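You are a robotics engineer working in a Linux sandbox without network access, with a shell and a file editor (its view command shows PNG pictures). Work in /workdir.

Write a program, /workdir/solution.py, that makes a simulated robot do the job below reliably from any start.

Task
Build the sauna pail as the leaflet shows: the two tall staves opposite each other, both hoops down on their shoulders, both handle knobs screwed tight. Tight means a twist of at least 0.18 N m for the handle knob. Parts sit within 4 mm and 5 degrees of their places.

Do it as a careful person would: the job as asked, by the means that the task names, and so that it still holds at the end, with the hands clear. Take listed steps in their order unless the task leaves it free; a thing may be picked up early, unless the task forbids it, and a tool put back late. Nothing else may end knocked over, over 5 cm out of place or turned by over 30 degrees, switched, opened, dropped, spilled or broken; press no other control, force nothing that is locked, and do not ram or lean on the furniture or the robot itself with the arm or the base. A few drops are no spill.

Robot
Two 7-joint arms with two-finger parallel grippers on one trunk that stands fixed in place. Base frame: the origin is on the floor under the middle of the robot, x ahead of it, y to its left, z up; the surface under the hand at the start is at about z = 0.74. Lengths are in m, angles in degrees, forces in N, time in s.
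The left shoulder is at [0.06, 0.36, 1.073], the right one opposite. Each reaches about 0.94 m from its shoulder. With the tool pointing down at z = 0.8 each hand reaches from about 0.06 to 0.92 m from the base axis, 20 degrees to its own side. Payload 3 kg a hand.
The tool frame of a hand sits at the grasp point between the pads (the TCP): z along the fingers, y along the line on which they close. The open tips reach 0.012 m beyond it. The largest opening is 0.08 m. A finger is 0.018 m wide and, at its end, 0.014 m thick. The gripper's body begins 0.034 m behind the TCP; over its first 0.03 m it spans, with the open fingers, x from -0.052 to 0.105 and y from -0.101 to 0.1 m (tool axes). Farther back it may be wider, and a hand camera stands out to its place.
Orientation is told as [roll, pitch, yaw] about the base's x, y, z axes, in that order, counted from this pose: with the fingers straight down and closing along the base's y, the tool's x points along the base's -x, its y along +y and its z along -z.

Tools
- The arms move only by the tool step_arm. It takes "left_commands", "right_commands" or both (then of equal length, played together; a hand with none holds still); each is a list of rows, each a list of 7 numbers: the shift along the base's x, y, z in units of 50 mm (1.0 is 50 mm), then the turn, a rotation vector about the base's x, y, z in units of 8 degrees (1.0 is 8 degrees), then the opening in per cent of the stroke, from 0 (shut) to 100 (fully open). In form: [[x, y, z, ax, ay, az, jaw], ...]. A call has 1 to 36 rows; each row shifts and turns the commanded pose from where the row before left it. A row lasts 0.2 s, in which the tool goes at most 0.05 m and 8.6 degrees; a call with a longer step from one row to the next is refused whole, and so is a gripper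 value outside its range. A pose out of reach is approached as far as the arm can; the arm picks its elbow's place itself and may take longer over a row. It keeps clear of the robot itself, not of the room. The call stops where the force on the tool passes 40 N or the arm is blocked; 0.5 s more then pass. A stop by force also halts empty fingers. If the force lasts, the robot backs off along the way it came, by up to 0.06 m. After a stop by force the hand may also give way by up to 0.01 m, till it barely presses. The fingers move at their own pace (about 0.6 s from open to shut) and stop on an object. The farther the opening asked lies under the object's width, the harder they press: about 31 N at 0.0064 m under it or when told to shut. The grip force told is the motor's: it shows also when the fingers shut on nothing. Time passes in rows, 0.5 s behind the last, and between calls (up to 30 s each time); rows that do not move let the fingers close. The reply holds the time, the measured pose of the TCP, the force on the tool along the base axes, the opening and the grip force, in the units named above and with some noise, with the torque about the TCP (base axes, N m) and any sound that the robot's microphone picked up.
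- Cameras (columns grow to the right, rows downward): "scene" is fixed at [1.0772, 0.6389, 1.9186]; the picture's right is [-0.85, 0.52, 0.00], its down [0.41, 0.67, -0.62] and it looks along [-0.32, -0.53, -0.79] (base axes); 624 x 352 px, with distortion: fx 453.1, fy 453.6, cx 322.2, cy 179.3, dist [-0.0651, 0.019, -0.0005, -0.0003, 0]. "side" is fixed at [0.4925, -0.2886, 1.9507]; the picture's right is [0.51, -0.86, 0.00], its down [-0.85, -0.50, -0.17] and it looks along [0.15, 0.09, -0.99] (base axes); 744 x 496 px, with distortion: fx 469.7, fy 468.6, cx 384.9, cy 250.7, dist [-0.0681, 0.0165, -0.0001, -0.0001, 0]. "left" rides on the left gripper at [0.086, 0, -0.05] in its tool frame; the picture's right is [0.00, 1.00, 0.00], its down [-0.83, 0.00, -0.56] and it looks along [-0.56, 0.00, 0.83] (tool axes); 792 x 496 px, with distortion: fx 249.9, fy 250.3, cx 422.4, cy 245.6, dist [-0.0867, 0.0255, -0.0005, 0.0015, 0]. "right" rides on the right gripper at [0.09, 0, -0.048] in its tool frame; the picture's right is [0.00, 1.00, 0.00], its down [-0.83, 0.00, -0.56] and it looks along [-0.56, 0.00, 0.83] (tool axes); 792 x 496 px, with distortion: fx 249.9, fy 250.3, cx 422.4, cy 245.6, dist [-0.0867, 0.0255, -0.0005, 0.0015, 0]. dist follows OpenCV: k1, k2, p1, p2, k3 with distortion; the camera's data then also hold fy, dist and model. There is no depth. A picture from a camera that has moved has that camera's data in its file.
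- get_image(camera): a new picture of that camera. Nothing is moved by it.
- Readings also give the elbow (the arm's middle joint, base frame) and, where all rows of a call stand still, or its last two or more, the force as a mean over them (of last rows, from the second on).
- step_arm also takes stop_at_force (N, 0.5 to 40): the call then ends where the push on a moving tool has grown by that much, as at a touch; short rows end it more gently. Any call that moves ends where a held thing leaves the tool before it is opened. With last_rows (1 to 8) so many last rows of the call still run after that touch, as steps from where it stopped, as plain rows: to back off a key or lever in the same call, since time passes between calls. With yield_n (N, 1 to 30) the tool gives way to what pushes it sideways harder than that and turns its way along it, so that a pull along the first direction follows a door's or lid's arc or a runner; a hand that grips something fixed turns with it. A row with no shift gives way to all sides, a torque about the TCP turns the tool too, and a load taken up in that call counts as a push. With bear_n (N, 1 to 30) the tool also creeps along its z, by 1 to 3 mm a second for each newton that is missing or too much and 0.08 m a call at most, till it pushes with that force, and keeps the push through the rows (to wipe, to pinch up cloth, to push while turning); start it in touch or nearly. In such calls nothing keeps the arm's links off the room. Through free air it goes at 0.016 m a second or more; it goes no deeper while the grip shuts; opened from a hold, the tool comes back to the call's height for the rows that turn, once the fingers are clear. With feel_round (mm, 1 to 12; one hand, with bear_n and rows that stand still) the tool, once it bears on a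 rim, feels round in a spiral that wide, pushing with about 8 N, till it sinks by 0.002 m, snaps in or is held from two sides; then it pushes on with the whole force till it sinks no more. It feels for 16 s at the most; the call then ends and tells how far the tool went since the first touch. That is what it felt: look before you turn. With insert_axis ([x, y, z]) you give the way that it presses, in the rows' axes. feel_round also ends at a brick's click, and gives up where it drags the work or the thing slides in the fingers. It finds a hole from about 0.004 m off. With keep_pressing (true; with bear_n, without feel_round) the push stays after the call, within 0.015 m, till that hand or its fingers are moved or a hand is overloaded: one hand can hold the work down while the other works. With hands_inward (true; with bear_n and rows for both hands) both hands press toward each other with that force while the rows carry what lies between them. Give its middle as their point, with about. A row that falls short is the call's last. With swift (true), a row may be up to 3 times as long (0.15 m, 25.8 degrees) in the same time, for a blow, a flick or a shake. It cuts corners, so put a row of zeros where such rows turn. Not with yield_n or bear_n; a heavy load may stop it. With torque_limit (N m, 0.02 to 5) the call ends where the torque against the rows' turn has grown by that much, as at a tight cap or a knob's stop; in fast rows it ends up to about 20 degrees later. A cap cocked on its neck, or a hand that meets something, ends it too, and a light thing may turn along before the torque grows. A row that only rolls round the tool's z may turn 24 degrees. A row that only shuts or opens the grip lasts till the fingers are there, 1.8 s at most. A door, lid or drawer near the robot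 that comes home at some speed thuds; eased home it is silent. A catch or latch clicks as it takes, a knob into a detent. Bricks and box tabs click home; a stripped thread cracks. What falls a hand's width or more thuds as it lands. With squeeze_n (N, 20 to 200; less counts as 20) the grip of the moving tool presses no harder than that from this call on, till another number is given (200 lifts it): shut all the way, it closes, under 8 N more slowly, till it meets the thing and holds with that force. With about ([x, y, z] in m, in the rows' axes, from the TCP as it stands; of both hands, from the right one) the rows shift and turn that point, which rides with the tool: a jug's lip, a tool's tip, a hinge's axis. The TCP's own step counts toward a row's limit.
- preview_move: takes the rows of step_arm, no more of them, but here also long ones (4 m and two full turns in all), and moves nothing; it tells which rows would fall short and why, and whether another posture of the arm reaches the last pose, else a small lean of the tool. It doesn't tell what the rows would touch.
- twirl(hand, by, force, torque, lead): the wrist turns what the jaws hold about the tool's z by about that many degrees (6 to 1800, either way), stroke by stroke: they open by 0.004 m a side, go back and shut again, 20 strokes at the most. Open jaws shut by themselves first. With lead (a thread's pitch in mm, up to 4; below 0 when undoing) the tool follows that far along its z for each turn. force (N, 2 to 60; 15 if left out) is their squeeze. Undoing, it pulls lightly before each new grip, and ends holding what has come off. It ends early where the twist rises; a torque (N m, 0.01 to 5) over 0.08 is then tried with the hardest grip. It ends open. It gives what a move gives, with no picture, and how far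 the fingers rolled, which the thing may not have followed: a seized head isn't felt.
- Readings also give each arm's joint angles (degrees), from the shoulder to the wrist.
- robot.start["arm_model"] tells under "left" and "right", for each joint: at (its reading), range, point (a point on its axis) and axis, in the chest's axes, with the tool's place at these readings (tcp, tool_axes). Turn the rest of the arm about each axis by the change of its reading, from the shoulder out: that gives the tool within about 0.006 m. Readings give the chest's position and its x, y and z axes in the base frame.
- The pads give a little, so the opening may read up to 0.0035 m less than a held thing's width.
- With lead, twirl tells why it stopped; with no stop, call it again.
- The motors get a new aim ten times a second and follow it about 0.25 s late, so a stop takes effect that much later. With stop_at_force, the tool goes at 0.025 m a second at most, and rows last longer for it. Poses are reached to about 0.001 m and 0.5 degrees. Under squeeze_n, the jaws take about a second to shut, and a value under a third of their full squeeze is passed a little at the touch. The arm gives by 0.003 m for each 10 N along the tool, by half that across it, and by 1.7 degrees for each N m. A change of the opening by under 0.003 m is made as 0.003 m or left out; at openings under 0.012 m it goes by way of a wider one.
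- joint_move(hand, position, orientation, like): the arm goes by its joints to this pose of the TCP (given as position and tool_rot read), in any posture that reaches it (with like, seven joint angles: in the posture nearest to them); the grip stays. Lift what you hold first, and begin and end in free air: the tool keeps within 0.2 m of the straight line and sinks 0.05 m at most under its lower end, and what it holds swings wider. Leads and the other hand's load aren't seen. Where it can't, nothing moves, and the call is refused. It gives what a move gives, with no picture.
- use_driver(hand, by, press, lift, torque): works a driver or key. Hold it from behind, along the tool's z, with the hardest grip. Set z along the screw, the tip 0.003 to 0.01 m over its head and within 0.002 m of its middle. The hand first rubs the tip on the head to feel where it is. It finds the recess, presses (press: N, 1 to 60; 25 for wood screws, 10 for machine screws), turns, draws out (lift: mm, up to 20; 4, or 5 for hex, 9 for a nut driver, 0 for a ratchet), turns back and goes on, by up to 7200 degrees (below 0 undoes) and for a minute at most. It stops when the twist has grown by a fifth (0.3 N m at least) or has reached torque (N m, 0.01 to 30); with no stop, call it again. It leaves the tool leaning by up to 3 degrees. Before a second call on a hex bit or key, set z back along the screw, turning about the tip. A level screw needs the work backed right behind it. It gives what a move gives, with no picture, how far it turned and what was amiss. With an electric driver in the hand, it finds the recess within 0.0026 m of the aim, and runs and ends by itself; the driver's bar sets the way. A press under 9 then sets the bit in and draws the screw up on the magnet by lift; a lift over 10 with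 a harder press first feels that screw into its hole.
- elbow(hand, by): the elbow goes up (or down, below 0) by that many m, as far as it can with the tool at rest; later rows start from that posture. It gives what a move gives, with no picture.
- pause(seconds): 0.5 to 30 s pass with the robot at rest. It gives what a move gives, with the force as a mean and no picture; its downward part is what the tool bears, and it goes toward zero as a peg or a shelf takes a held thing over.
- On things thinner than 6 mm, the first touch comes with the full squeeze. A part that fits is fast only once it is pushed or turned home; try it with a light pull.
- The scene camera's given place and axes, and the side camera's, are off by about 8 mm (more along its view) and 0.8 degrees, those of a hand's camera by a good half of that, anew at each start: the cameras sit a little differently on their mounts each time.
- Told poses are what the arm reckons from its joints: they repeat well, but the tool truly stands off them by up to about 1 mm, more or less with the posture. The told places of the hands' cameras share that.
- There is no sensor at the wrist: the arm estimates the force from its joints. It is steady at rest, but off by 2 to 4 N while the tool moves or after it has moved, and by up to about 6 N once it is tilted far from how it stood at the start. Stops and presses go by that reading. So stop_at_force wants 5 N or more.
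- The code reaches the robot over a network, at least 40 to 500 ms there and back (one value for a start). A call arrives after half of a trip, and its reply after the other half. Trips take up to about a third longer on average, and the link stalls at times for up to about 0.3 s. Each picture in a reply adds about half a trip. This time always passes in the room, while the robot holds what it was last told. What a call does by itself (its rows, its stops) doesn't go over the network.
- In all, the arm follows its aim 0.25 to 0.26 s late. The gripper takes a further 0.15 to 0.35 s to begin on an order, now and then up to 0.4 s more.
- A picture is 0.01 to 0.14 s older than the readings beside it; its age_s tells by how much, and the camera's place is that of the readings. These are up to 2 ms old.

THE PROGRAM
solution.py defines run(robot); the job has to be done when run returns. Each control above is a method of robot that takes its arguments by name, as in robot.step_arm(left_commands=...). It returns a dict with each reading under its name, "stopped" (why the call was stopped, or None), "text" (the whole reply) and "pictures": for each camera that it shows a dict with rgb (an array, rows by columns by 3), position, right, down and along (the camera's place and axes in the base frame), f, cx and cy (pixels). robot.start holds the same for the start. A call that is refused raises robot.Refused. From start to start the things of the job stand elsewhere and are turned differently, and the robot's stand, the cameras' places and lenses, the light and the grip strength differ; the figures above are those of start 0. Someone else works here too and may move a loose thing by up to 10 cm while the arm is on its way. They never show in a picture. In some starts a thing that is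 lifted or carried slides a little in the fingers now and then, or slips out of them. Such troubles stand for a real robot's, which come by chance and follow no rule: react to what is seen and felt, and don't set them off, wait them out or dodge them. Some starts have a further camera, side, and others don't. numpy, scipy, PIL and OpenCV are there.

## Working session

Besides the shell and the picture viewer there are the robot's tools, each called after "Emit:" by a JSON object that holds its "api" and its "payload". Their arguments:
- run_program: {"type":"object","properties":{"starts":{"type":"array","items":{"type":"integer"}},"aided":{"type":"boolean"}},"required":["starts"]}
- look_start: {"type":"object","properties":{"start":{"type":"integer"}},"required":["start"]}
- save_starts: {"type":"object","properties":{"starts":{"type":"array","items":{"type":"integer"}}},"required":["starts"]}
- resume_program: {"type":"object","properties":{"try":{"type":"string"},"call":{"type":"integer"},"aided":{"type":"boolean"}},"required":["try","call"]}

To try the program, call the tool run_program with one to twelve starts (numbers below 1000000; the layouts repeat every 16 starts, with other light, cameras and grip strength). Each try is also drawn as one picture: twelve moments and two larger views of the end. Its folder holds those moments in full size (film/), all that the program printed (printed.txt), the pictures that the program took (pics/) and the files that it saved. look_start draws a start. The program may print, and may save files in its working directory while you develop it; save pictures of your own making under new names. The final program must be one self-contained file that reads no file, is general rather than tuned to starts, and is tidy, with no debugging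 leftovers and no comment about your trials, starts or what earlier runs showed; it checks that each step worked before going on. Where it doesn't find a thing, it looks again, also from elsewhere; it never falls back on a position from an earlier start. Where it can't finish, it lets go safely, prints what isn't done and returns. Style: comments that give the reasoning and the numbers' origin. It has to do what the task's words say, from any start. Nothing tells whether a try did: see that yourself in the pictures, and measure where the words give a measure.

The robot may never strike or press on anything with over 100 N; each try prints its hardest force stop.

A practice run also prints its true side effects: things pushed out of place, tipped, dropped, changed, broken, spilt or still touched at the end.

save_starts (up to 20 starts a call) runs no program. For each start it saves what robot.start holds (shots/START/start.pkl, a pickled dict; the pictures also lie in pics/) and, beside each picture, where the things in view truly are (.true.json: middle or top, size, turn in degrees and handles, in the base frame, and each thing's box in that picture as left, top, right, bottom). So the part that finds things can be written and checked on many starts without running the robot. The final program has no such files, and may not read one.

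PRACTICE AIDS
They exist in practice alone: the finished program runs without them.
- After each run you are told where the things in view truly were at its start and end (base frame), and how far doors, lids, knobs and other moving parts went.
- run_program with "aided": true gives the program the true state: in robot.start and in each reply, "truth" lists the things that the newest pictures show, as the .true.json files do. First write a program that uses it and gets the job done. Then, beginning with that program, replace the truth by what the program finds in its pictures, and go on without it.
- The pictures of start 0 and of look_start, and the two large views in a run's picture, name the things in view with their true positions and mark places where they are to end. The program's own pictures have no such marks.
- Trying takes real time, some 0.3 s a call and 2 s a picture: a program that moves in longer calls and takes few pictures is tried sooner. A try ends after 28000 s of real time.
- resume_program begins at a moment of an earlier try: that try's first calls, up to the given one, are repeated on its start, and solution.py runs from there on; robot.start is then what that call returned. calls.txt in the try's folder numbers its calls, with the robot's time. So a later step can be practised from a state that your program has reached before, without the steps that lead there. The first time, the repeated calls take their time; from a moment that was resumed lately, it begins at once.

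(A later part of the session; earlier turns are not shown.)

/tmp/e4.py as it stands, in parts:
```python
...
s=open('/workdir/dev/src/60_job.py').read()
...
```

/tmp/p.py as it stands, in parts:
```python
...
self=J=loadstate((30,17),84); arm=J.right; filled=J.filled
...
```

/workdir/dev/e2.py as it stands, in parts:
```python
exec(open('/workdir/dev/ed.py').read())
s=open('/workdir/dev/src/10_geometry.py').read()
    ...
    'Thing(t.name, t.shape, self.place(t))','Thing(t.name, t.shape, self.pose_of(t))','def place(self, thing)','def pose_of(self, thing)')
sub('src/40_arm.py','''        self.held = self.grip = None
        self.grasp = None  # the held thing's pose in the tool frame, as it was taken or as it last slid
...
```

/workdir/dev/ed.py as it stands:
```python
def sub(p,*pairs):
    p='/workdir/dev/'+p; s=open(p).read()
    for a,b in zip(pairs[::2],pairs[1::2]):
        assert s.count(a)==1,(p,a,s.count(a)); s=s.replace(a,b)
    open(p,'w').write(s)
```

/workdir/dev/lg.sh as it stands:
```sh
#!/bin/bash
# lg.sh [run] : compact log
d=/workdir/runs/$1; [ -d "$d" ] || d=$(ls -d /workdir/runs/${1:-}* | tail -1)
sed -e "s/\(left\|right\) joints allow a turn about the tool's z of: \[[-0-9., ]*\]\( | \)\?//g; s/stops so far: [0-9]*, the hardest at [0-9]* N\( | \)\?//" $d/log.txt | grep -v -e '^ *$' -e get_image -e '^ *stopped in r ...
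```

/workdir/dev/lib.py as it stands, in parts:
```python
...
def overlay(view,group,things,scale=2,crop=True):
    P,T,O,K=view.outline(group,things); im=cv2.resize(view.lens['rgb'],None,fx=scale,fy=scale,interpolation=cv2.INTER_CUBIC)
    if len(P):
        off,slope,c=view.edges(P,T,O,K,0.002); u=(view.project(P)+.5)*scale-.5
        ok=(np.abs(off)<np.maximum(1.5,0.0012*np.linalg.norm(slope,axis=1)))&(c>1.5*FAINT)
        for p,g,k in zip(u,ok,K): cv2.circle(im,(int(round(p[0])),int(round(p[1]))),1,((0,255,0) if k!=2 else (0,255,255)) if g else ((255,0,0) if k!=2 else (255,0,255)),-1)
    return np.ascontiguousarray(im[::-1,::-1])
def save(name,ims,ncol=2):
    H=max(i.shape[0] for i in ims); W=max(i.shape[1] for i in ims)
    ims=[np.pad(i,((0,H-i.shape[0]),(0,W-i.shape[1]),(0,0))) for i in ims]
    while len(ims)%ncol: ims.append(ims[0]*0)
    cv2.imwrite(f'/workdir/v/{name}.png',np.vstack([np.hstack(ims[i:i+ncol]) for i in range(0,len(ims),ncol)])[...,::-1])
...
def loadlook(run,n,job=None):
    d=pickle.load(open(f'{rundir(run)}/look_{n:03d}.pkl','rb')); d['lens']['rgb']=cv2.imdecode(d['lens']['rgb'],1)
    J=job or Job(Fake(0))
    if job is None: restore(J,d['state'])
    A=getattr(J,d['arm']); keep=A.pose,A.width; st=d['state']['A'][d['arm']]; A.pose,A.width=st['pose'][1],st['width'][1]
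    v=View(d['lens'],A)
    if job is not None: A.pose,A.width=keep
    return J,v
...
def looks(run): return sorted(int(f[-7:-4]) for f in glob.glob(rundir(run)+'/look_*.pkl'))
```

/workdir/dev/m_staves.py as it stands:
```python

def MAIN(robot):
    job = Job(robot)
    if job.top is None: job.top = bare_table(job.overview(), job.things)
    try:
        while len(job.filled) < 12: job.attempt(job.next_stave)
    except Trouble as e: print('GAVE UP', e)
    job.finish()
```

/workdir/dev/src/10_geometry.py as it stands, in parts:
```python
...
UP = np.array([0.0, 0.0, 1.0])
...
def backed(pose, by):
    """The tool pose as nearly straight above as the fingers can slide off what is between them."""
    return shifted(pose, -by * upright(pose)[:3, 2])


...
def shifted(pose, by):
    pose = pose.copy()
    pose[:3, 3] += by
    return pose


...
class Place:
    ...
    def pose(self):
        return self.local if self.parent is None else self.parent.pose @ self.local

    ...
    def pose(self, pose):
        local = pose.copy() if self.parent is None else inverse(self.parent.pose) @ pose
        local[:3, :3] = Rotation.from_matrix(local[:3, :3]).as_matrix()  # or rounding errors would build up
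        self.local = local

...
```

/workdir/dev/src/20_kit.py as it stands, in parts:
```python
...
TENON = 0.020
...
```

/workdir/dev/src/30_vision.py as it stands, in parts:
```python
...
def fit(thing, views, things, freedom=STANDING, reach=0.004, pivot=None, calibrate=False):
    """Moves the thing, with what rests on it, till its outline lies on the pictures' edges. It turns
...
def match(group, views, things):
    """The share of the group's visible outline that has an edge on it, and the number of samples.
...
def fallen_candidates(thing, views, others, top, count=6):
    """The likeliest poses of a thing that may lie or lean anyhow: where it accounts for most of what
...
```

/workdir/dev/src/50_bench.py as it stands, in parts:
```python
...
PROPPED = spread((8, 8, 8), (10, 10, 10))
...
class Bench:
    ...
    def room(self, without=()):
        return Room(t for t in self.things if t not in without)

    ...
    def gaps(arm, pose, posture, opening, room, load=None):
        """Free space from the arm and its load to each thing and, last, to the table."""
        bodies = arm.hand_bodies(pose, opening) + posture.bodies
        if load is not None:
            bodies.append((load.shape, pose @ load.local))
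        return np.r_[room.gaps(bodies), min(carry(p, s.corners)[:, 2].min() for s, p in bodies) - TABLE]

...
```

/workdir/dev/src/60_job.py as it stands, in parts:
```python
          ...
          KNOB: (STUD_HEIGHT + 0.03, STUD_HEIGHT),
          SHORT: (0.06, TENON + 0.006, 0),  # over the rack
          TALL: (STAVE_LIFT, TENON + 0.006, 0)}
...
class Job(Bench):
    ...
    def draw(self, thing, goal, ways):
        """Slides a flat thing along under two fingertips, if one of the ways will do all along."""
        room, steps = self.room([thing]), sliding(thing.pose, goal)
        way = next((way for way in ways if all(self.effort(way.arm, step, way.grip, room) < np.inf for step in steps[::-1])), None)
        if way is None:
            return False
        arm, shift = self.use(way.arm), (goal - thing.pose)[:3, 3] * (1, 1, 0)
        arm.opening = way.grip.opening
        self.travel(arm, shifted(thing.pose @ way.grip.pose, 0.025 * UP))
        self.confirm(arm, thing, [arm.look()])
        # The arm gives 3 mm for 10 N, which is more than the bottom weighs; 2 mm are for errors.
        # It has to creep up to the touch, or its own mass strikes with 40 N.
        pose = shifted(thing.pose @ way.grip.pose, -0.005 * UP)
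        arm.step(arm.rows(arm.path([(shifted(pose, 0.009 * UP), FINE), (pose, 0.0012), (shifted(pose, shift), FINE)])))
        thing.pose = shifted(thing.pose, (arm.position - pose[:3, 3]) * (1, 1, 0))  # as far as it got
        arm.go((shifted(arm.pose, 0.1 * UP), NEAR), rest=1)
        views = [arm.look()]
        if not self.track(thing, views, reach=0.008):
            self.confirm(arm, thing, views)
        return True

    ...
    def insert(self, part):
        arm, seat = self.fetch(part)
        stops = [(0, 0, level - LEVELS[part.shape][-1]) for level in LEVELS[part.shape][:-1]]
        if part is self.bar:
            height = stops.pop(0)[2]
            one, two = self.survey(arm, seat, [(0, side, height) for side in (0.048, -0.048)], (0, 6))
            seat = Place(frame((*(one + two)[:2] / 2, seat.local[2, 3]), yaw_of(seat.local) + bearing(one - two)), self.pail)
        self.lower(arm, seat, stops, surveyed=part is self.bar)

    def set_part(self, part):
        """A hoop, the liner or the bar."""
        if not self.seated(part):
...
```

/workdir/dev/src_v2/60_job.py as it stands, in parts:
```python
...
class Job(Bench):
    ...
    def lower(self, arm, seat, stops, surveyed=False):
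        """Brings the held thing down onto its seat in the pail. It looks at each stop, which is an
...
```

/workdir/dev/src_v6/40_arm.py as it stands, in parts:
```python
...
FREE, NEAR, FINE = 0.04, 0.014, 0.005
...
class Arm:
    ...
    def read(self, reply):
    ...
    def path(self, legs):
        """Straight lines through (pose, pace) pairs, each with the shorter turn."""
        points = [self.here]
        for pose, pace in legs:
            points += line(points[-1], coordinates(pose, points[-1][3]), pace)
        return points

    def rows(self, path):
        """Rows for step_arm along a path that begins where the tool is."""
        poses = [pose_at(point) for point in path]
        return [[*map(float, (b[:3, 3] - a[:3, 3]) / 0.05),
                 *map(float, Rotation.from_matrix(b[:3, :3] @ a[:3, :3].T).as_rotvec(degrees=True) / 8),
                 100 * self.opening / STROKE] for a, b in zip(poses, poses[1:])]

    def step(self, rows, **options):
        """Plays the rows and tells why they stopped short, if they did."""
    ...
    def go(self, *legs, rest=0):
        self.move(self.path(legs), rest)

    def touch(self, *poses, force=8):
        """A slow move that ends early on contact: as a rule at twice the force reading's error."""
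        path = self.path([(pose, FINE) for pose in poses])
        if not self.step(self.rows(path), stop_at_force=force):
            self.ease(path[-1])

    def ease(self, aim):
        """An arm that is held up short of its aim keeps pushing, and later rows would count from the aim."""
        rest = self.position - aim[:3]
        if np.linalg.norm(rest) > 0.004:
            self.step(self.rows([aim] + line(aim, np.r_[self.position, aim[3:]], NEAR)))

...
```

```bash
cd /workdir; dev/lg.sh 039_start25 | sed -n '1,45p' | cut -c1-200; echo ...; dev/lg.sh 039_start25 | grep -n -A42 "STATE .* insert" | cut -c1-200
```

```text
 > STATE 139 locate 
#140 t=370.8 right rows=2 p=[0.7411, -0.2738, 1.045] r=[0.4, -30.4, 140.7] F=[-0.4, 2.2, 0.8] w=0.0359 g=0.2
#141 t=375.9 right rows=22 p=[0.7372, -0.2698, 1.0397] r=[0.1, 0.1, 0.1] F=[-1.7, -0.1, 0.0] w=0.0359 g=0.2
 > arrived [-0.8 0.2 0.3] [-0.1 0.1 -0.1] posture (8, 1, (0.619), ([0.27, -0.33, 1.32])) elbow [0.27 -0.35 1.32]
#143 t=379.7 right rows=15 p=[0.7359, -0.2695, 1.0398] r=[0.0, 0.0, 90.1] F=[0.0, 1.7, 0.3] w=0.0359 g=0.0
 > arrived [-0.5 0.5 0.2] [0. 0. -0.1] posture (-82, 1, (0.619), ([0.27, -0.33, 1.32])) elbow [0.27 -0.37 1.32]
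#145 t=385.6 right rows=26 p=[0.7381, -0.268, 1.0397] r=[0.1, -0.1, -89.9] F=[0.2, 1.9, 0.6] w=0.0359 g=0.0
 > arrived [2. 1.7 0.3] [-0.1 -0.1 -0.1] posture (98, 1, (0.619), ([0.27, -0.33, 1.32])) elbow [0.27 -0.32 1.32]
 > search True 0.55 n=287 short stave [702.8 -326.4 750.] yaw 105.4 tilt 89.6 mid [651. -337. 746.] xup -0.81
#147 t=397.2 right rows=17 p=[0.5498, -0.3401, 0.8464] r=[-0.2, 0.2, -0.1] F=[-0.3, 0.1, 1.0] w=0.0359 g=0.0
 > arrived [1.6 0.9 0.1] [0.2 0.2 0.1] posture (2, 0, (0.404), ([0.22, -0.35, 1.36])) elbow [0.22 -0.36 1.36]
#149 t=401.0 right rows=15 p=[0.6515, -0.3363, 0.8967] r=[-0.2, -0.1, 89.7] F=[-0.9, 0.5, 0.3] w=0.0359 g=0.1
 > arrived [-0.9 -0.2 -0.2] [0.2 -0.1 0.3] posture (-88, 0, (0.505), ([0.25, -0.35, 1.34])) elbow [0.25 -0.39 1.34]
#151 t=407.7 right rows=29 p=[0.5527, -0.3395, 0.8461] r=[0.3, -0.1, -90.0] F=[-0.4, 0.3, 0.0] w=0.0359 g=0.1
 > arrived [1.5 1.3 0.4] [-0.3 -0.1 -0.] posture (92, 0, (0.404), ([0.22, -0.35, 1.36])) elbow [0.22 -0.35 1.36]
 > search True 0.93 n=266 short stave [701. -319.9 756.4] yaw 17.2 tilt 94.1 mid [651. -335. 748.] xup -1.0
 > search False 0.93 n=266 short stave [701. -319.9 756.4] yaw 17.2 tilt 94.1 mid [651. -335. 748.] xup -1.0
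 > STATE 152 next_stave 
 > STATE 152 rescue short stave
 > STATE 152 draw_out short stave 
#153 t=417.1 right rows=27 p=[0.6423, -0.3367, 0.7939] r=[-0.1, 0.3, 77.1] F=[-1.2, 0.6, -0.3] w=0.0138 g=0.1
 > arrived [-0.8 1.4 0.] [-0. 0.4 0.1] posture (-76, 1, (0.501), ([0.3 , -0.35, 1.3])) elbow [0.3 -0.41 1.29]
 > track short stave ok 0.97 n=80 moved [-0.6 0.2 0.4] [0.1 0.1 0.1] -> short stave [700.7 -320.3 757.] yaw 16.4 tilt 94.2
#155 t=423.4 right rows=28 p=[0.6085, -0.3266, 0.7707] r=[-1.5, -0.5, 77.1] F=[4.0, 0.7, 13.3] w=0.0145 g=2.1
#156 t=426.2 right rows=11 p=[0.6049, -0.3262, 0.8631] r=[-0.5, -0.1, 77.1] F=[-0.3, 0.6, -1.3] w=0.0138 g=0.0
#157 t=427.1 right rows=2 p=[0.6015, -0.3258, 0.8562] r=[-0.5, -0.1, 77.1] F=[-0.2, 0.5, 2.1] w=0.0138 g=0.1
 > TROUBLE the right arm fell short
 > STATE 157 next_stave 
 > STATE 157 rescue short stave
 > PICK right short stave [666.1 -308.9 757.] yaw 16.4 tilt 94.2 [180. 84. -0.] [-0.005 0. 0.105]
#158 t=431.7 right rows=11 p=[0.5662, -0.3396, 0.798] r=[0.1, -10.4, 17.0] F=[0.3, 2.1, 1.6] w=0.0607 g=0.1
 > arrived [-0.2 0. -0.2] [-0.1 -0.2 0.1] posture (-30, 0, (0.396), ([0.26, -0.35, 1.33])) elbow [0.26 -0.38 1.33]
 > track short stave ok 0.93 n=91 moved [-2.5 -1.7 6.1] [-0.6 -0.1 -0.1] -> short stave [659.6 -309.1 759.] yaw 17.7 tilt 94.2
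#160 t=434.2 right rows=9 p=[0.5602, -0.3406, 0.7554] r=[-0.1, -10.0, 17.7] F=[-1.7, 1.2, 1.3] w=0.0607 g=0.1
#161 t=436.1 right rows=2 p=[0.5602, -0.3406, 0.7555] r=[-0.1, -10.0, 17.7] F=[-1.7, 1.2, 1.4] w=0.0422 g=29.7
#162 t=438.1 right rows=7 p=[0.5597, -0.3411, 0.8063] r=[0.0, -10.5, 17.7] F=[-0.4, 0.9, -0.1] w=0.0422 g=29.6
 > follow short stave ok 0.97 n=50 5.8 in hand [0.7 1. -0.8] [1.9 -0.3 0.4]
#164 t=441.3 right rows=8 p=[0.5638, -0.309, 0.7849] r=[-1.8, -10.1, -13.1] F=[-0.8, 0.2, 0.4] w=0.0422 g=29.6
 > arrived [-0.2 0.4 0.2] [-0.1 0.2 -0.2] posture (48, 0, (0.408), ([0.27, -0.35, 1.32])) elbow [0.26 -0.31 1.32]
 > follow short stave ok 0.96 n=64 5.8 in hand [0.5 1.3 -0.7] [2.4 -0.2 0.5]
#166 t=444.6 right rows=9 touch p=[0.5636, -0.3092, 0.7552] r=[-2.1, -10.8, -13.6] F=[-1.8, -0.6, 7.3] w=0.0422 g=29.6
#167 t=446.3 right rows=2 p=[0.5635, -0.3091, 0.7554] r=[-2.0, -10.7, -13.6] F=[-0.6, -0.1, 0.3] w=0.06 g=0.1
#168 t=448.1 right rows=6 p=[0.5634, -0.3076, 0.7925] r=[-2.4, -10.4, -13.5] F=[-0.9, 1.0, -0.4] w=0.0602 g=0.0
 > track short stave ok 0.99 n=90 moved [-1.6 0.7 0.6] [0.2 0. -0.] -> short stave [665.3 -334.4 758.5] yaw -12.2 tilt 94.0
 > PICK right short stave [572.9 188.3 767.6] yaw 178.6 tilt 0.1 [-90. -30. 0.] [0.001 0.005 0.111]
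...
140: > STATE 224 insert short stave
141- > PICK right short stave [665.3 -334.4 758.5] yaw -12.2 tilt 94.0 [180. 69. -0.] [-0.006 0. 0.105]
142-#225 t=618.4 right rows=36 p=[0.5634, -0.3104, 0.8251] r=[0.1, -25.0, -13.3] F=[-0.5, -0.5, 1.2] w=0.06 g=0.1
143-#226 t=619.8 right rows=4 p=[0.5631, -0.3108, 0.7978] r=[0.0, -25.0, -13.2] F=[-0.2, 0.4, 1.5] w=0.06 g=0.0
144-#227 t=621.1 elbow right rows=0 {'by': 0.02109954703655137} p=[0.563, -0.3113, 0.7978] r=[0.0, -25.0, -13.2] F=[0.0, 0.5, 0.7] w=0.06 g=0.1
145- > arrived [0.7 -0.6 1.3] [0.1 0. 0.1] posture (-18, 0, (0.387), ([0.27, -0.29, 1.32])) elbow [0.26 -0.25 1.31]
146- > track short stave ok 0.96 n=84 moved [0.2 -0.5 0.5] [-0.1 -0. -0.] -> short stave [664.9 -333.8 758.3] yaw -11.7 tilt 94.0
147-#229 t=623.6 right rows=9 p=[0.5622, -0.3099, 0.757] r=[0.0, -25.0, -13.2] F=[0.0, 1.1, 1.5] w=0.06 g=0.1
148-#230 t=625.5 right rows=2 p=[0.5621, -0.31, 0.7565] r=[0.0, -25.0, -13.2] F=[0.3, 1.2, 1.7] w=0.0422 g=29.8
149-#231 t=627.5 right rows=7 p=[0.5628, -0.3104, 0.8076] r=[0.4, -24.7, -12.8] F=[-0.4, 0.4, 0.1] w=0.0422 g=30.0
150- > follow short stave ok 0.92 n=20 11.3 SLID in hand [3.6 1.1 -2.4] [1.6 -0.3 0.1]
151-#233 t=639.4 right rows=36 p=[0.5549, 0.1695, 0.9266] r=[-1.7, 58.2, 156.9] F=[0.2, 0.1, 0.6] w=0.0422 g=30.0
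152-#234 t=641.0 right rows=5 p=[0.567, 0.2414, 0.9372] r=[-1.9, 68.7, 178.2] F=[-0.2, -0.8, 1.7] w=0.0422 g=30.0
153- > arrived [0.4 -1.1 -0.3] [-0.1 -0.1 0.2] posture (-56, 24, (0.622), ([0.15, -0.09, 1.23])) elbow [0.26 -0.16 1.23]
154- > follow short stave ok 0.98 n=35 11.7 in hand [3.2 1.2 -2.8] [1.9 0.3 0.]
155- > track rack ok 1.00 n=221 moved [0.6 0.9 1.] [0. -0. -0.3] -> rack [603.5 106.8 742.2] yaw 178.4 tilt 0.1
156-#236 t=644.7 right rows=11 touch p=[0.5659, 0.2427, 0.9025] r=[-2.8, 69.1, 177.9] F=[0.1, 1.7, 1.5] w=0.0422 g=29.7
157- > follow short stave ok 0.96 n=34 11.5 in hand [3. 1.2 -2.6] [1.8 0.2 -0.]
158- > track rack ok 0.99 n=240 moved [-0. -0.5 0.7] [0. -0. 0.] -> rack [603.6 107.4 742.9] yaw 178.4 tilt 0.1
159- > excess short stave 25.6 of 26 [-0.3 0.7 25.5] [0.3 0.3 0.3]
160-#238 t=648.2 right rows=10 touch p=[0.5655, 0.2426, 0.875] r=[-1.7, 69.4, 178.4] F=[0.0, 0.6, 4.9] w=0.0422 g=29.6
161- > follow short stave ok 0.95 n=26 11.4 in hand [2.9 1.3 -2.5] [1.8 0.2 0.1]
162- > track rack ok 1.00 n=238 moved [-0.2 -0.6 -0.2] [-0. 0. 0.] -> rack [603.8 107.9 742.7] yaw 178.4 tilt 0.1
163- > excess short stave -1.7 of -3 [-0.2 -0.7 -1.8] [-0.2 -0.2 -0.2]
164-#240 t=650.4 right rows=2 p=[0.566, 0.2418, 0.874] r=[-1.7, 69.4, 178.4] F=[-0.3, 1.2, 2.0] w=0.0602 g=0.0
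165- > PICK right short stave [574.4 241.3 769.4] yaw -1.6 tilt 0.1 [90. -30. -0.] [0.001 -0.005 0.111]
166-#241 t=656.4 right rows=26 p=[0.5746, 0.2371, 0.9293] r=[0.1, -29.9, 88.7] F=[-2.0, 1.9, -0.4] w=0.042 g=23.1
167-#242 t=658.2 elbow right rows=0 {'by': 0.07548662017798957} p=[0.5743, 0.2376, 0.9291] r=[0.0, -29.8, 88.8] F=[-1.3, 1.0, -1.0] w=0.042 g=23.0
168- > arrived [-0.7 0.6 0.8] [-0.2 0.1 -0.3] posture (-66, 0, (0.634), ([0.25, -0.16, 1.25])) elbow [0.29 -0.2 1.24]
169- > track rack FAILED 0.57 n=114 moved [0. 0. 0.] [0. 0. 0.] -> rack [603.8 107.9 742.7] yaw 178.4 tilt 0.1
170- > search False 0.57 n=114 rack [603.8 107.9 742.7] yaw 178.4 tilt 0.1
171-#244 t=664.1 right rows=15 p=[0.6051, 0.1085, 1.0396] r=[0.0, -0.2, 0.0] F=[-1.0, 2.6, -1.7] w=0.042 g=23.3
172- > arrived [-1.3 0.6 0.4] [0. -0.2 0.] posture (40, 1, (0.653), ([0.24, -0.2 , 1.3])) elbow [0.23 -0.19 1.29]
173- > track rack ok 0.84 n=328 moved [0.2 0.5 -2.] [-0.1 0. 0.2] -> rack [603.6 107.4 740.7] yaw 178.6 tilt 0.0
174-#246 t=668.2 right rows=15 p=[0.5735, 0.2372, 0.929] r=[0.1, -29.7, 88.6] F=[-1.5, 1.3, 1.3] w=0.042 g=23.5
175- > arrived [-0.6 0.2 0.8] [0.1 0.1 0.2] posture (-66, 1, (0.633), ([0.25, -0.16, 1.25])) elbow [0.29 -0.2 1.24]
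176-#247 t=670.6 right rows=9 p=[0.5739, 0.2357, 0.8791] r=[-0.4, -30.0, 88.8] F=[-0.4, 1.2, 0.5] w=0.042 g=22.4
177-#248 t=672.0 right rows=2 p=[0.5739, 0.2357, 0.8789] r=[-0.3, -30.0, 88.8] F=[-0.4, 1.2, 0.4] w=0.0418 g=29.3
178- > TROUBLE the short stave is not in the fingers
179- > STATE 248 locate 
180-#249 t=673.0 right rows=2 p=[0.5739, 0.2358, 0.8788] r=[-0.3, -29.9, 88.8] F=[-0.4, 1.2, 0.5] w=0.0422 g=18.7
181-#250 t=677.5 right rows=19 p=[0.5414, 0.2024, 0.9726] r=[0.2, -0.2, -0.3] F=[-0.9, 1.1, -0.5] w=0.0422 g=18.8
182- > arrived [-0.1 -0.3 0.1] [-0.2 -0.2 0.3] posture (50, 1, (0.661), ([0.24, -0.16, 1.26])) elbow [0.22 -0.14 1.26]
```

```bash
cd /workdir; cat > /tmp/e6.py <<'EOF'
exec(open('/workdir/dev/ed.py').read())
sub('src/60_job.py',
"""        arm.step(arm.rows(arm.path([(shifted(pose, 0.009 * UP), FINE), (pose, 0.0012), (shifted(pose, shift), FINE)])))
""","""        arm.feel(arm.path([(shifted(pose, 0.009 * UP), FINE), (pose, 0.0012), (shifted(pose, shift), FINE)]))
""",
"""        self.lower(arm, seat, stops, surveyed=part is self.bar)
""","""        self.lower(arm, seat, stops, surveyed=part is self.bar)
        if part in self.staves:  # it is wider than the fingers open for the next grip
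            arm.go((backed(arm.pose, stops[0][2]), NEAR))
""",
"SHORT: (0.06, TENON + 0.006, 0),","SHORT: (0.08, TENON + 0.006, 0),")
sub('src/40_arm.py',
"""        path = self.path([(pose, FINE) for pose in poses])
        if not self.step(self.rows(path), stop_at_force=force):
            self.ease(path[-1])
""","""        self.feel(self.path([(pose, FINE) for pose in poses]), stop_at_force=force)

    def feel(self, path, **options):
        \"\"\"A move that may well be stopped or held up.\"\"\"
        if not self.step(self.rows(path), **options):
            self.ease(path[-1])
""")
EOF
python /tmp/e6.py; python dev/build.py dev dev/m_staves.py runs/038_start19 127
```

```text
(no output)
```

Emit:
{"api": "resume_program", "payload": {"try": "038_start19", "call": 127}}

```text
start 19: the program ran to its end; ended at 1383 s after 438 calls; force stops 0; side effects: none; picture: runs/040_start19/film.png
truly, at the start (base frame, m): pail bottom middle [0.736, -0.2, 0.754], turned -91.0 degrees; tall handle stave middle [0.637, 0.224, 0.866], turned 86.0 degrees; short stave middle [0.554, -0.036, 0.819], turned 86.0 degrees; short stave middle [0.558, 0.017, 0.819], turned 86.0 degrees; short stave middle [0.561, 0.07, 0.819], turned 86.0 degrees; short stave middle [0.564, 0.123, 0.819], turned 86.0 degrees; short stave middle [0.568, 0.175, 0.819], turned 86.0 degrees; tall handle stave middle [0.633, 0.171, 0.866], turned 86.0 degrees; short stave middle [0.571, 0.228, 0.819], turned 86.0 degrees; short stave middle [0.62, -0.04, 0.819], turned 86.0 degrees; short stave middle [0.623, 0.013, 0.819], turned 86.0 degrees; short stave middle [0.627, 0.065, 0.819], turned 86.0 degrees; short stave middle [0.63, 0.118, 0.819], turned 86.0 degrees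; wide hoop middle [0.858, 0.074, 0.752], turned -58.0 degrees; narrow hoop middle [0.81, -0.431, 0.747], turned -91.0 degrees; pail liner middle [0.62, -0.566, 0.809], turned -83.0 degrees
truly, at the end (base frame, m): pail bottom middle [0.712, -0.199, 0.754], turned -90.0 degrees; tall handle stave middle [0.639, -0.241, 0.867], turned 120.0 degrees; short stave middle [0.683, -0.128, 0.778], turned 173.0 degrees; short stave middle [0.557, 0.012, 0.819], turned 86.0 degrees; short stave middle [0.754, -0.273, 0.82], turned -150.0 degrees; short stave middle [0.711, -0.284, 0.82], turned -180.0 degrees; short stave middle [0.568, 0.171, 0.819], turned 86.0 degrees; tall handle stave middle [0.785, -0.158, 0.867], turned -61.0 degrees; short stave middle [0.755, -0.127, 0.82], turned -32.0 degrees; short stave middle [0.785, -0.242, 0.82], turned -121.0 degrees; short stave middle [0.669, -0.272, 0.82], turned 149.0 degrees; short stave middle [0.626, 0.06, 0.819], turned 90.0 degrees; short stave middle [0.646, 0.111, 0.773], turned 71.0 degrees; wide hoop middle [0.858, 0.074, 0.752], turned -58.0 degrees; narrow hoop middle [0.81, -0.431, 0.747], turned -91.0 degrees; pail liner middle [0.62, -0.566, 0.809], turned -83.0 degrees
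168 the short stave is not where it was
225 the short stave is caught
293 the short stave is caught
337 the short stave is caught
384 the short stave is caught
433 the short stave is caught
512 the short stave is caught
512 the short stave is caught
GAVE UP the short stave is caught
557 the short stave is caught
calls 565 clock 1383.2 cpu 192
```

```bash
cd /workdir; cat > dev/ev.sh <<'EOF'
#!/bin/bash
# ev.sh run : key events only
/workdir/dev/lg.sh $1 | grep -e 'STATE' -e TROUBLE -e 'search' -e FAILED -e DREW -e 'stop=' -e GAVE -e EXC -e SLID -e heard -e "PICK.*tilt [1-9][0-9]" | grep -v -e 'TOUCH' -e 'STATE.*next_stave' | cut -c1-${2:-170}
EOF
chmod +x dev/ev.sh; dev/ev.sh 040_start19
```

```text
 > STATE 127 locate 
 > search True 0.99 n=114 short stave [717.9 -222.9 774.9] yaw -33.6 tilt 89.4 mid [693. -177. 780.] xup 1.0
 > search False 0.99 n=118 short stave [717.9 -222.9 774.9] yaw -33.6 tilt 89.4 mid [693. -177. 780.] xup 1.0
 > search True 0.98 n=117 short stave [717.9 -222.3 774.7] yaw -103.5 tilt 89.6 mid [693. -176. 780.] xup 1.0
 > STATE 140 rescue short stave
 > STATE 140 draw_out short stave 
 > track short stave FAILED 0.00 n=88 moved [0. 0. 0.] [0. 0. 0.] -> short stave [755.3 -88.3 773.8] yaw -101.4 tilt 89.6
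 > track short stave FAILED 0.00 n=88 moved [0. 0. 0.] [0. 0. 0.] -> short stave [755.3 -88.3 773.8] yaw -101.4 tilt 89.6
 > search False 0.00 n=298 short stave [755.3 -88.3 773.8] yaw -101.4 tilt 89.6 mid [730. -42. 779.] xup 1.0
 > search False 0.00 n=606 short stave [755.3 -88.3 773.8] yaw -101.4 tilt 89.6 mid [730. -42. 779.] xup 1.0
 > TROUBLE the short stave is not where it was
 > STATE 168 rescue short stave
 > TROUBLE the short stave is caught
 > STATE 225 put_back 
 > STATE 232 rescue short stave
 > STATE 245 rescue short stave
 > TROUBLE the short stave is caught
 > STATE 293 put_back 
 > TROUBLE the short stave is caught
 > STATE 337 put_back 
 > TROUBLE the short stave is caught
 > STATE 384 put_back 
 > TROUBLE the short stave is caught
 > STATE 433 put_back 
 > follow short stave ok 0.99 n=34 8.3 SLID in hand [1. 0.5 6.6] [0.1 -10.6 0.1]
 > STATE 464 rescue short stave
 > TROUBLE the short stave is caught
 > TROUBLE the short stave is caught
 > STATE 512 finish 
 > STATE 513 put_back 
 > TROUBLE the short stave is caught
 > track short stave FAILED 0.00 n=96 moved [0. 0. 0.] [0. 0. 0.] -> short stave [684.2 115.5 740.] yaw 176.1 tilt 0.0
 > STATE 565 end
```

```bash
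cd /workdir; dev/lg.sh 040_start19 | grep -A16 "STATE 140 draw_out" | cut -c1-190; cat > /tmp/d3.py <<'EOF'
exec(open('/workdir/dev/lib.py').read())
say=lambda *a:0
L=[n for n in looks((40,19)) if 140<n<169]; print(L)
J,_=loadlook((40,19),L[2]); t=next(s for s in J.staves if s.fallen); vs=[loadlook((40,19),n,J)[1] for n in L]
ims=[overlay(v,[t,J.pail],J.things,1) for v in vs[:4]]; save('a',ims,2)
for v in (vs[2:5],vs[2:]):
  cs=fallen_candidates(t,v,J.room([t]).things,J.top)
  for c in cs:
    t.pose=c; m0=t.middle; fit(t,v,J.things,PROPPED,0.008); print(np.round(m0,3),np.round(t.middle,3),np.round(t.pose[2,:3],2),np.round(match([t],v,J.things),2),round(J.room([t]).gaps([(t.shape,t.pose)]).min(),4))
EOF
python /tmp/d3.py
```

```text
 > STATE 140 draw_out short stave 
#141 t=412.2 right rows=20 p=[0.598, -0.6306, 1.1095] r=[0.2, -0.2, -0.3] F=[-1.9, 0.7, 1.1] w=0.0357 g=0.1
 > arrived [2. -0.6 0.5] [-0.2 -0.2 0.3] posture (-26, 1, (0.571), ([0.17, -0.42, 1.37])) elbow [0.18 -0.41 1.37]
#142 t=418.1 left rows=24 p=[0.5107, 0.1368, 0.872] r=[0.0, 0.0, 0.0] F=[1.2, -0.1, -0.9] w=0.0801 g=0.0
 > arrived [0.5 -0.3 -0.8] [0. 0. 0.] posture (26, 0, (0.415), ([0.19, 0.29, 1.36])) elbow [0.19 0.3 1.36]
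#144 t=422.0 left rows=15 p=[0.5568, 0.1147, 0.9202] r=[0.0, -15.1, 90.0] F=[-0.6, 1.2, -2.6] w=0.0801 g=0.0
 > arrived [0.6 -0.8 0.9] [0. -0.1 -0.] posture (114, 19, (0.496), ([0.16, 0.2 , 1.34])) elbow [0.17 0.22 1.35]
#146 t=428.1 left rows=26 p=[0.557, 0.115, 0.9202] r=[-0.1, -15.0, -90.1] F=[1.1, 0.6, -1.5] w=0.0801 g=0.0
 > arrived [0.3 1. 1.] [0.1 0. 0.1] posture (-86, 1, (0.451), ([0.19, 0.3 , 1.37])) elbow [0.19 0.3 1.37]
#148 t=431.8 left rows=14 p=[0.6009, 0.094, 0.971] r=[-0.2, 0.3, -170.2] F=[-0.3, 0.0, -1.3] w=0.0801 g=0.1
 > arrived [0.2 -1.1 0.2] [0.2 0.3 0.2] posture (-144, 0, (0.526), ([0.21, 0.29, 1.36])) elbow [0.21 0.29 1.36]
 > shares [0.98 1. 0.99 0.73]
 > mount left [-1.1 -4.5 1.7] [0.3 0.1 0.1] pail [712.5 -199.5 741.6] yaw 29.4 tilt 0.0
#150 t=437.4 left rows=18 p=[0.6682, -0.1293, 0.8217] r=[0.0, -0.6, 118.9] F=[0.1, 0.6, -0.9] w=0.0135 g=0.1
 > arrived [-0.6 -1.3 0.2] [-0.3 -0.2 -0.1] posture (-202, 0, (0.695), ([0.31, 0.16, 1.15])) elbow [0.32 0.18 1.14]
 > track short stave ok 1.00 n=35 moved [-1. -0.8 -0.1] [0.1 0. 0.] -> short stave [717.3 -222.7 773.8] yaw -101.4 tilt 89.6
#152 t=445.4 left rows=36 p=[0.6921, -0.0443, 0.7903] r=[-0.5, -0.1, 118.9] F=[-0.6, 0.3, -0.6] w=0.0135 g=0.1
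[143, 145, 147, 149, 151, 155, 157, 159, 161, 163, 165, 168]
[ 0.833 -0.154  0.749] [ 0.84  -0.156  0.755] [-0.97 -0.22  0.08] [ 0.79 48.  ] 0.0143
[1.006 0.252 0.749] [1.007 0.251 0.747] [-0.99  0.12 -0.06] [0.29 7.  ] 0.03
[0.979 0.201 0.748] [0.965 0.207 0.742] [-0.97  0.23  0.06] [ 0.92 25.  ] 0.03
[0.995 0.258 0.748] [0.997 0.256 0.746] [-1.    0.05 -0.05] [ 0.2 10. ] 0.03
[0.971 0.206 0.749] [0.968 0.208 0.738] [-0.96 -0.16 -0.23] [ 0.88 17.  ] 0.0156
[1.023 0.216 0.749] [1.022 0.218 0.752] [-0.99  0.09  0.04] [0. 0.] 0.03
[ 0.672 -0.132  0.795] [ 0.674 -0.125  0.802] [0.39 0.92 0.02] [3.500e-01 4.825e+02] 0.0092
[ 0.678 -0.132  0.797] [ 0.682 -0.126  0.796] [0.71 0.69 0.14] [4.10e-01 4.62e+02] -0.0014
[ 0.68  -0.089  0.812] [ 0.675 -0.089  0.819] [0.16 0.34 0.93] [2.1000e-01 4.8225e+02] 0.0079
[ 0.681 -0.148  0.78 ] [ 0.681 -0.148  0.792] [-0.97  0.2  -0.12] [3.4000e-01 3.7375e+02] 0.0106
[ 0.679 -0.137  0.777] [ 0.678 -0.137  0.78 ] [-0.87 -0.46 -0.17] [2.700e-01 3.705e+02] -0.0103
[ 0.681 -0.086  0.812] [ 0.679 -0.078  0.802] [-0.12  0.15 -0.98] [2.1000e-01 5.2575e+02] 0.0102
```

View /workdir/v/a.png

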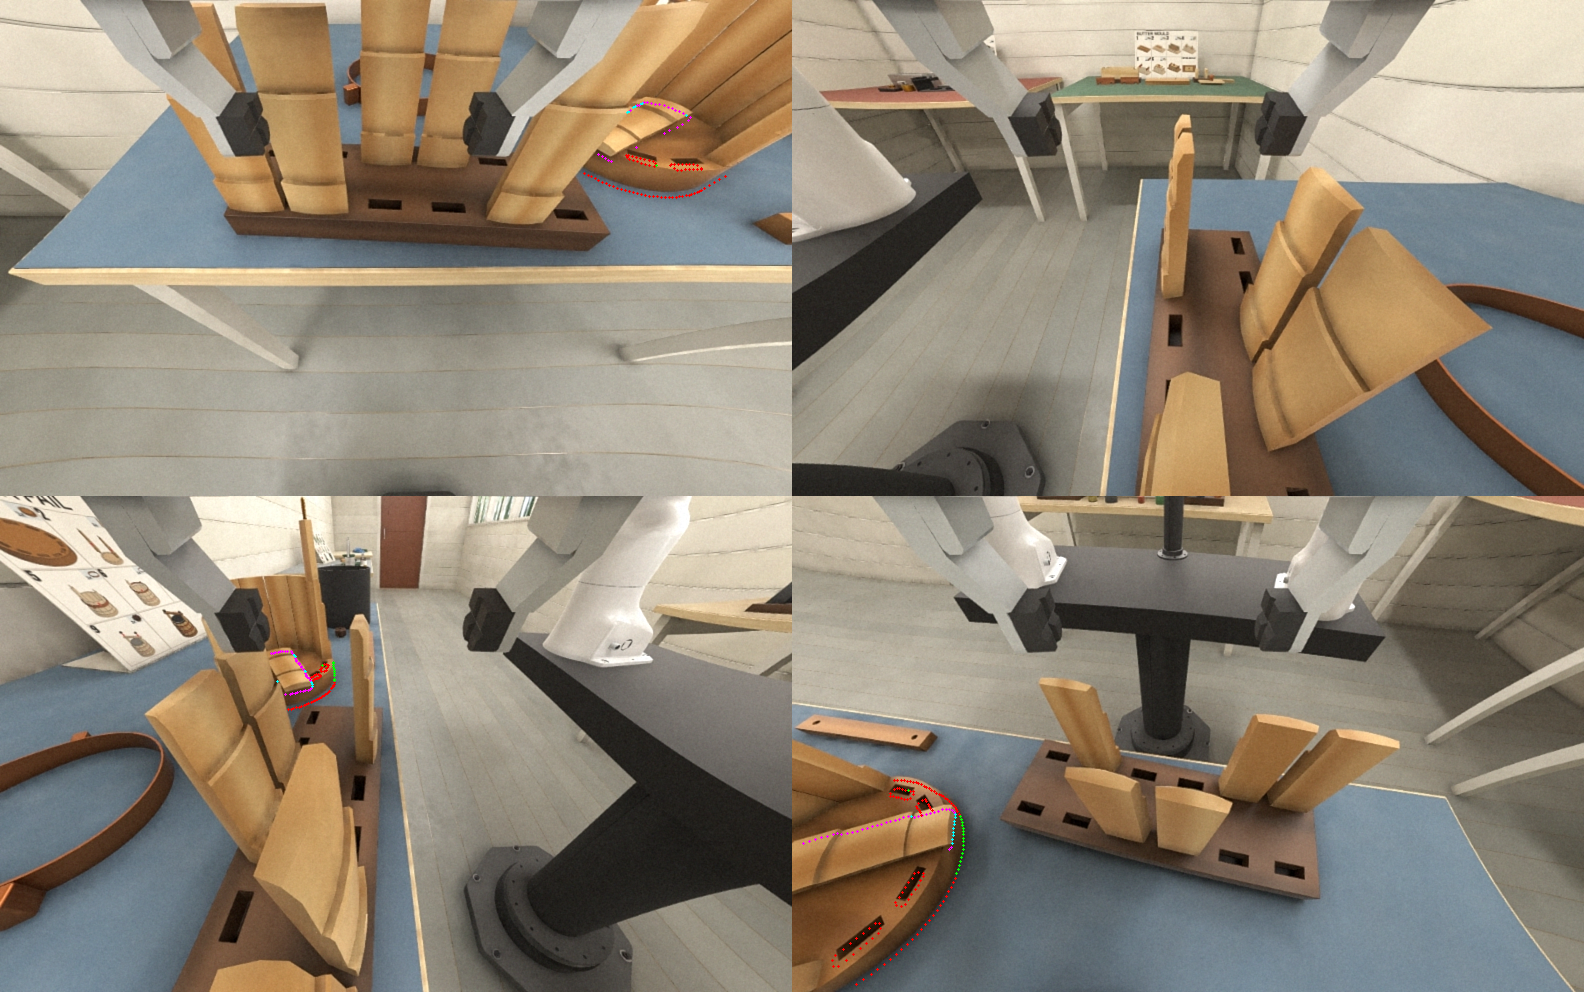

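```bash
cd /workdir; cat > /tmp/d3.py <<'EOF'
exec(open('/workdir/dev/lib.py').read())
say=lambda *a:0
L=[n for n in looks((40,19)) if 153<n<169]; print(L)
J,_=loadlook((40,19),L[2]); t=next(s for s in J.staves if s.fallen); vs=[loadlook((40,19),n,J)[1] for n in L]
ims=[overlay(v,[t,J.pail],J.things,1) for v in vs[:4]]; save('a',ims,2)
for v in (vs[1:4],vs[1:]):
  cs=fallen_candidates(t,v,J.room([t]).things,J.top)
  for c in cs:
    t.pose=c; m0=t.middle; fit(t,v,J.things,PROPPED,0.008); print(np.round(m0,3),np.round(t.middle,3),np.round(t.pose[2,:3],2),np.round(match([t],v,J.things),2),round(J.room([t]).gaps([(t.shape,t.pose)]).min(),4))
EOF
python /tmp/d3.py
```

```text
[155, 157, 159, 161, 163, 165, 168]
[ 0.681 -0.086  0.815] [ 0.678 -0.083  0.821] [ 0.09  0.2  -0.98] [  0.31 151.  ] 0.0131
[ 0.679 -0.088  0.813] [ 0.675 -0.087  0.821] [-0.05 -0.26  0.96] [  0.42 165.25] 0.0101
[ 0.691 -0.088  0.814] [ 0.685 -0.082  0.817] [ 0.33 -0.04 -0.94] [  0.38 175.25] 0.0128
[ 0.684 -0.091  0.814] [ 0.68  -0.089  0.836] [-0.01 -0.21 -0.98] [  0.4 150. ] 0.0098
[ 0.688 -0.088  0.812] [ 0.685 -0.084  0.814] [-0.23 -0.1   0.97] [  0.42 155.5 ] 0.0054
[ 0.687 -0.083  0.81 ] [ 0.688 -0.081  0.798] [-0.2   0.05 -0.98] [  0.35 162.25] 0.0075
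[ 0.683 -0.091  0.81 ] [ 0.681 -0.088  0.821] [ 0.51 -0.07 -0.86] [  0.36 337.25] 0.0057
[ 0.685 -0.092  0.805] [ 0.683 -0.089  0.822] [ 0.4  -0.23 -0.89] [2.7000e-01 2.8725e+02] 0.0033
[ 0.679 -0.093  0.811] [ 0.675 -0.093  0.821] [-0.09 -0.36  0.93] [  0.41 326.5 ] 0.0097
[ 0.683 -0.085  0.808] [ 0.682 -0.084  0.807] [0.38 0.01 0.92] [  0.4  318.25] 0.0076
[ 0.677 -0.087  0.81 ] [ 0.677 -0.085  0.816] [-0.28  0.33 -0.9 ] [3.0000e-01 3.2125e+02] 0.0052
[ 0.68  -0.086  0.806] [ 0.681 -0.082  0.801] [-0.38  0.06 -0.92] [3.300e-01 3.415e+02] 0.008
```

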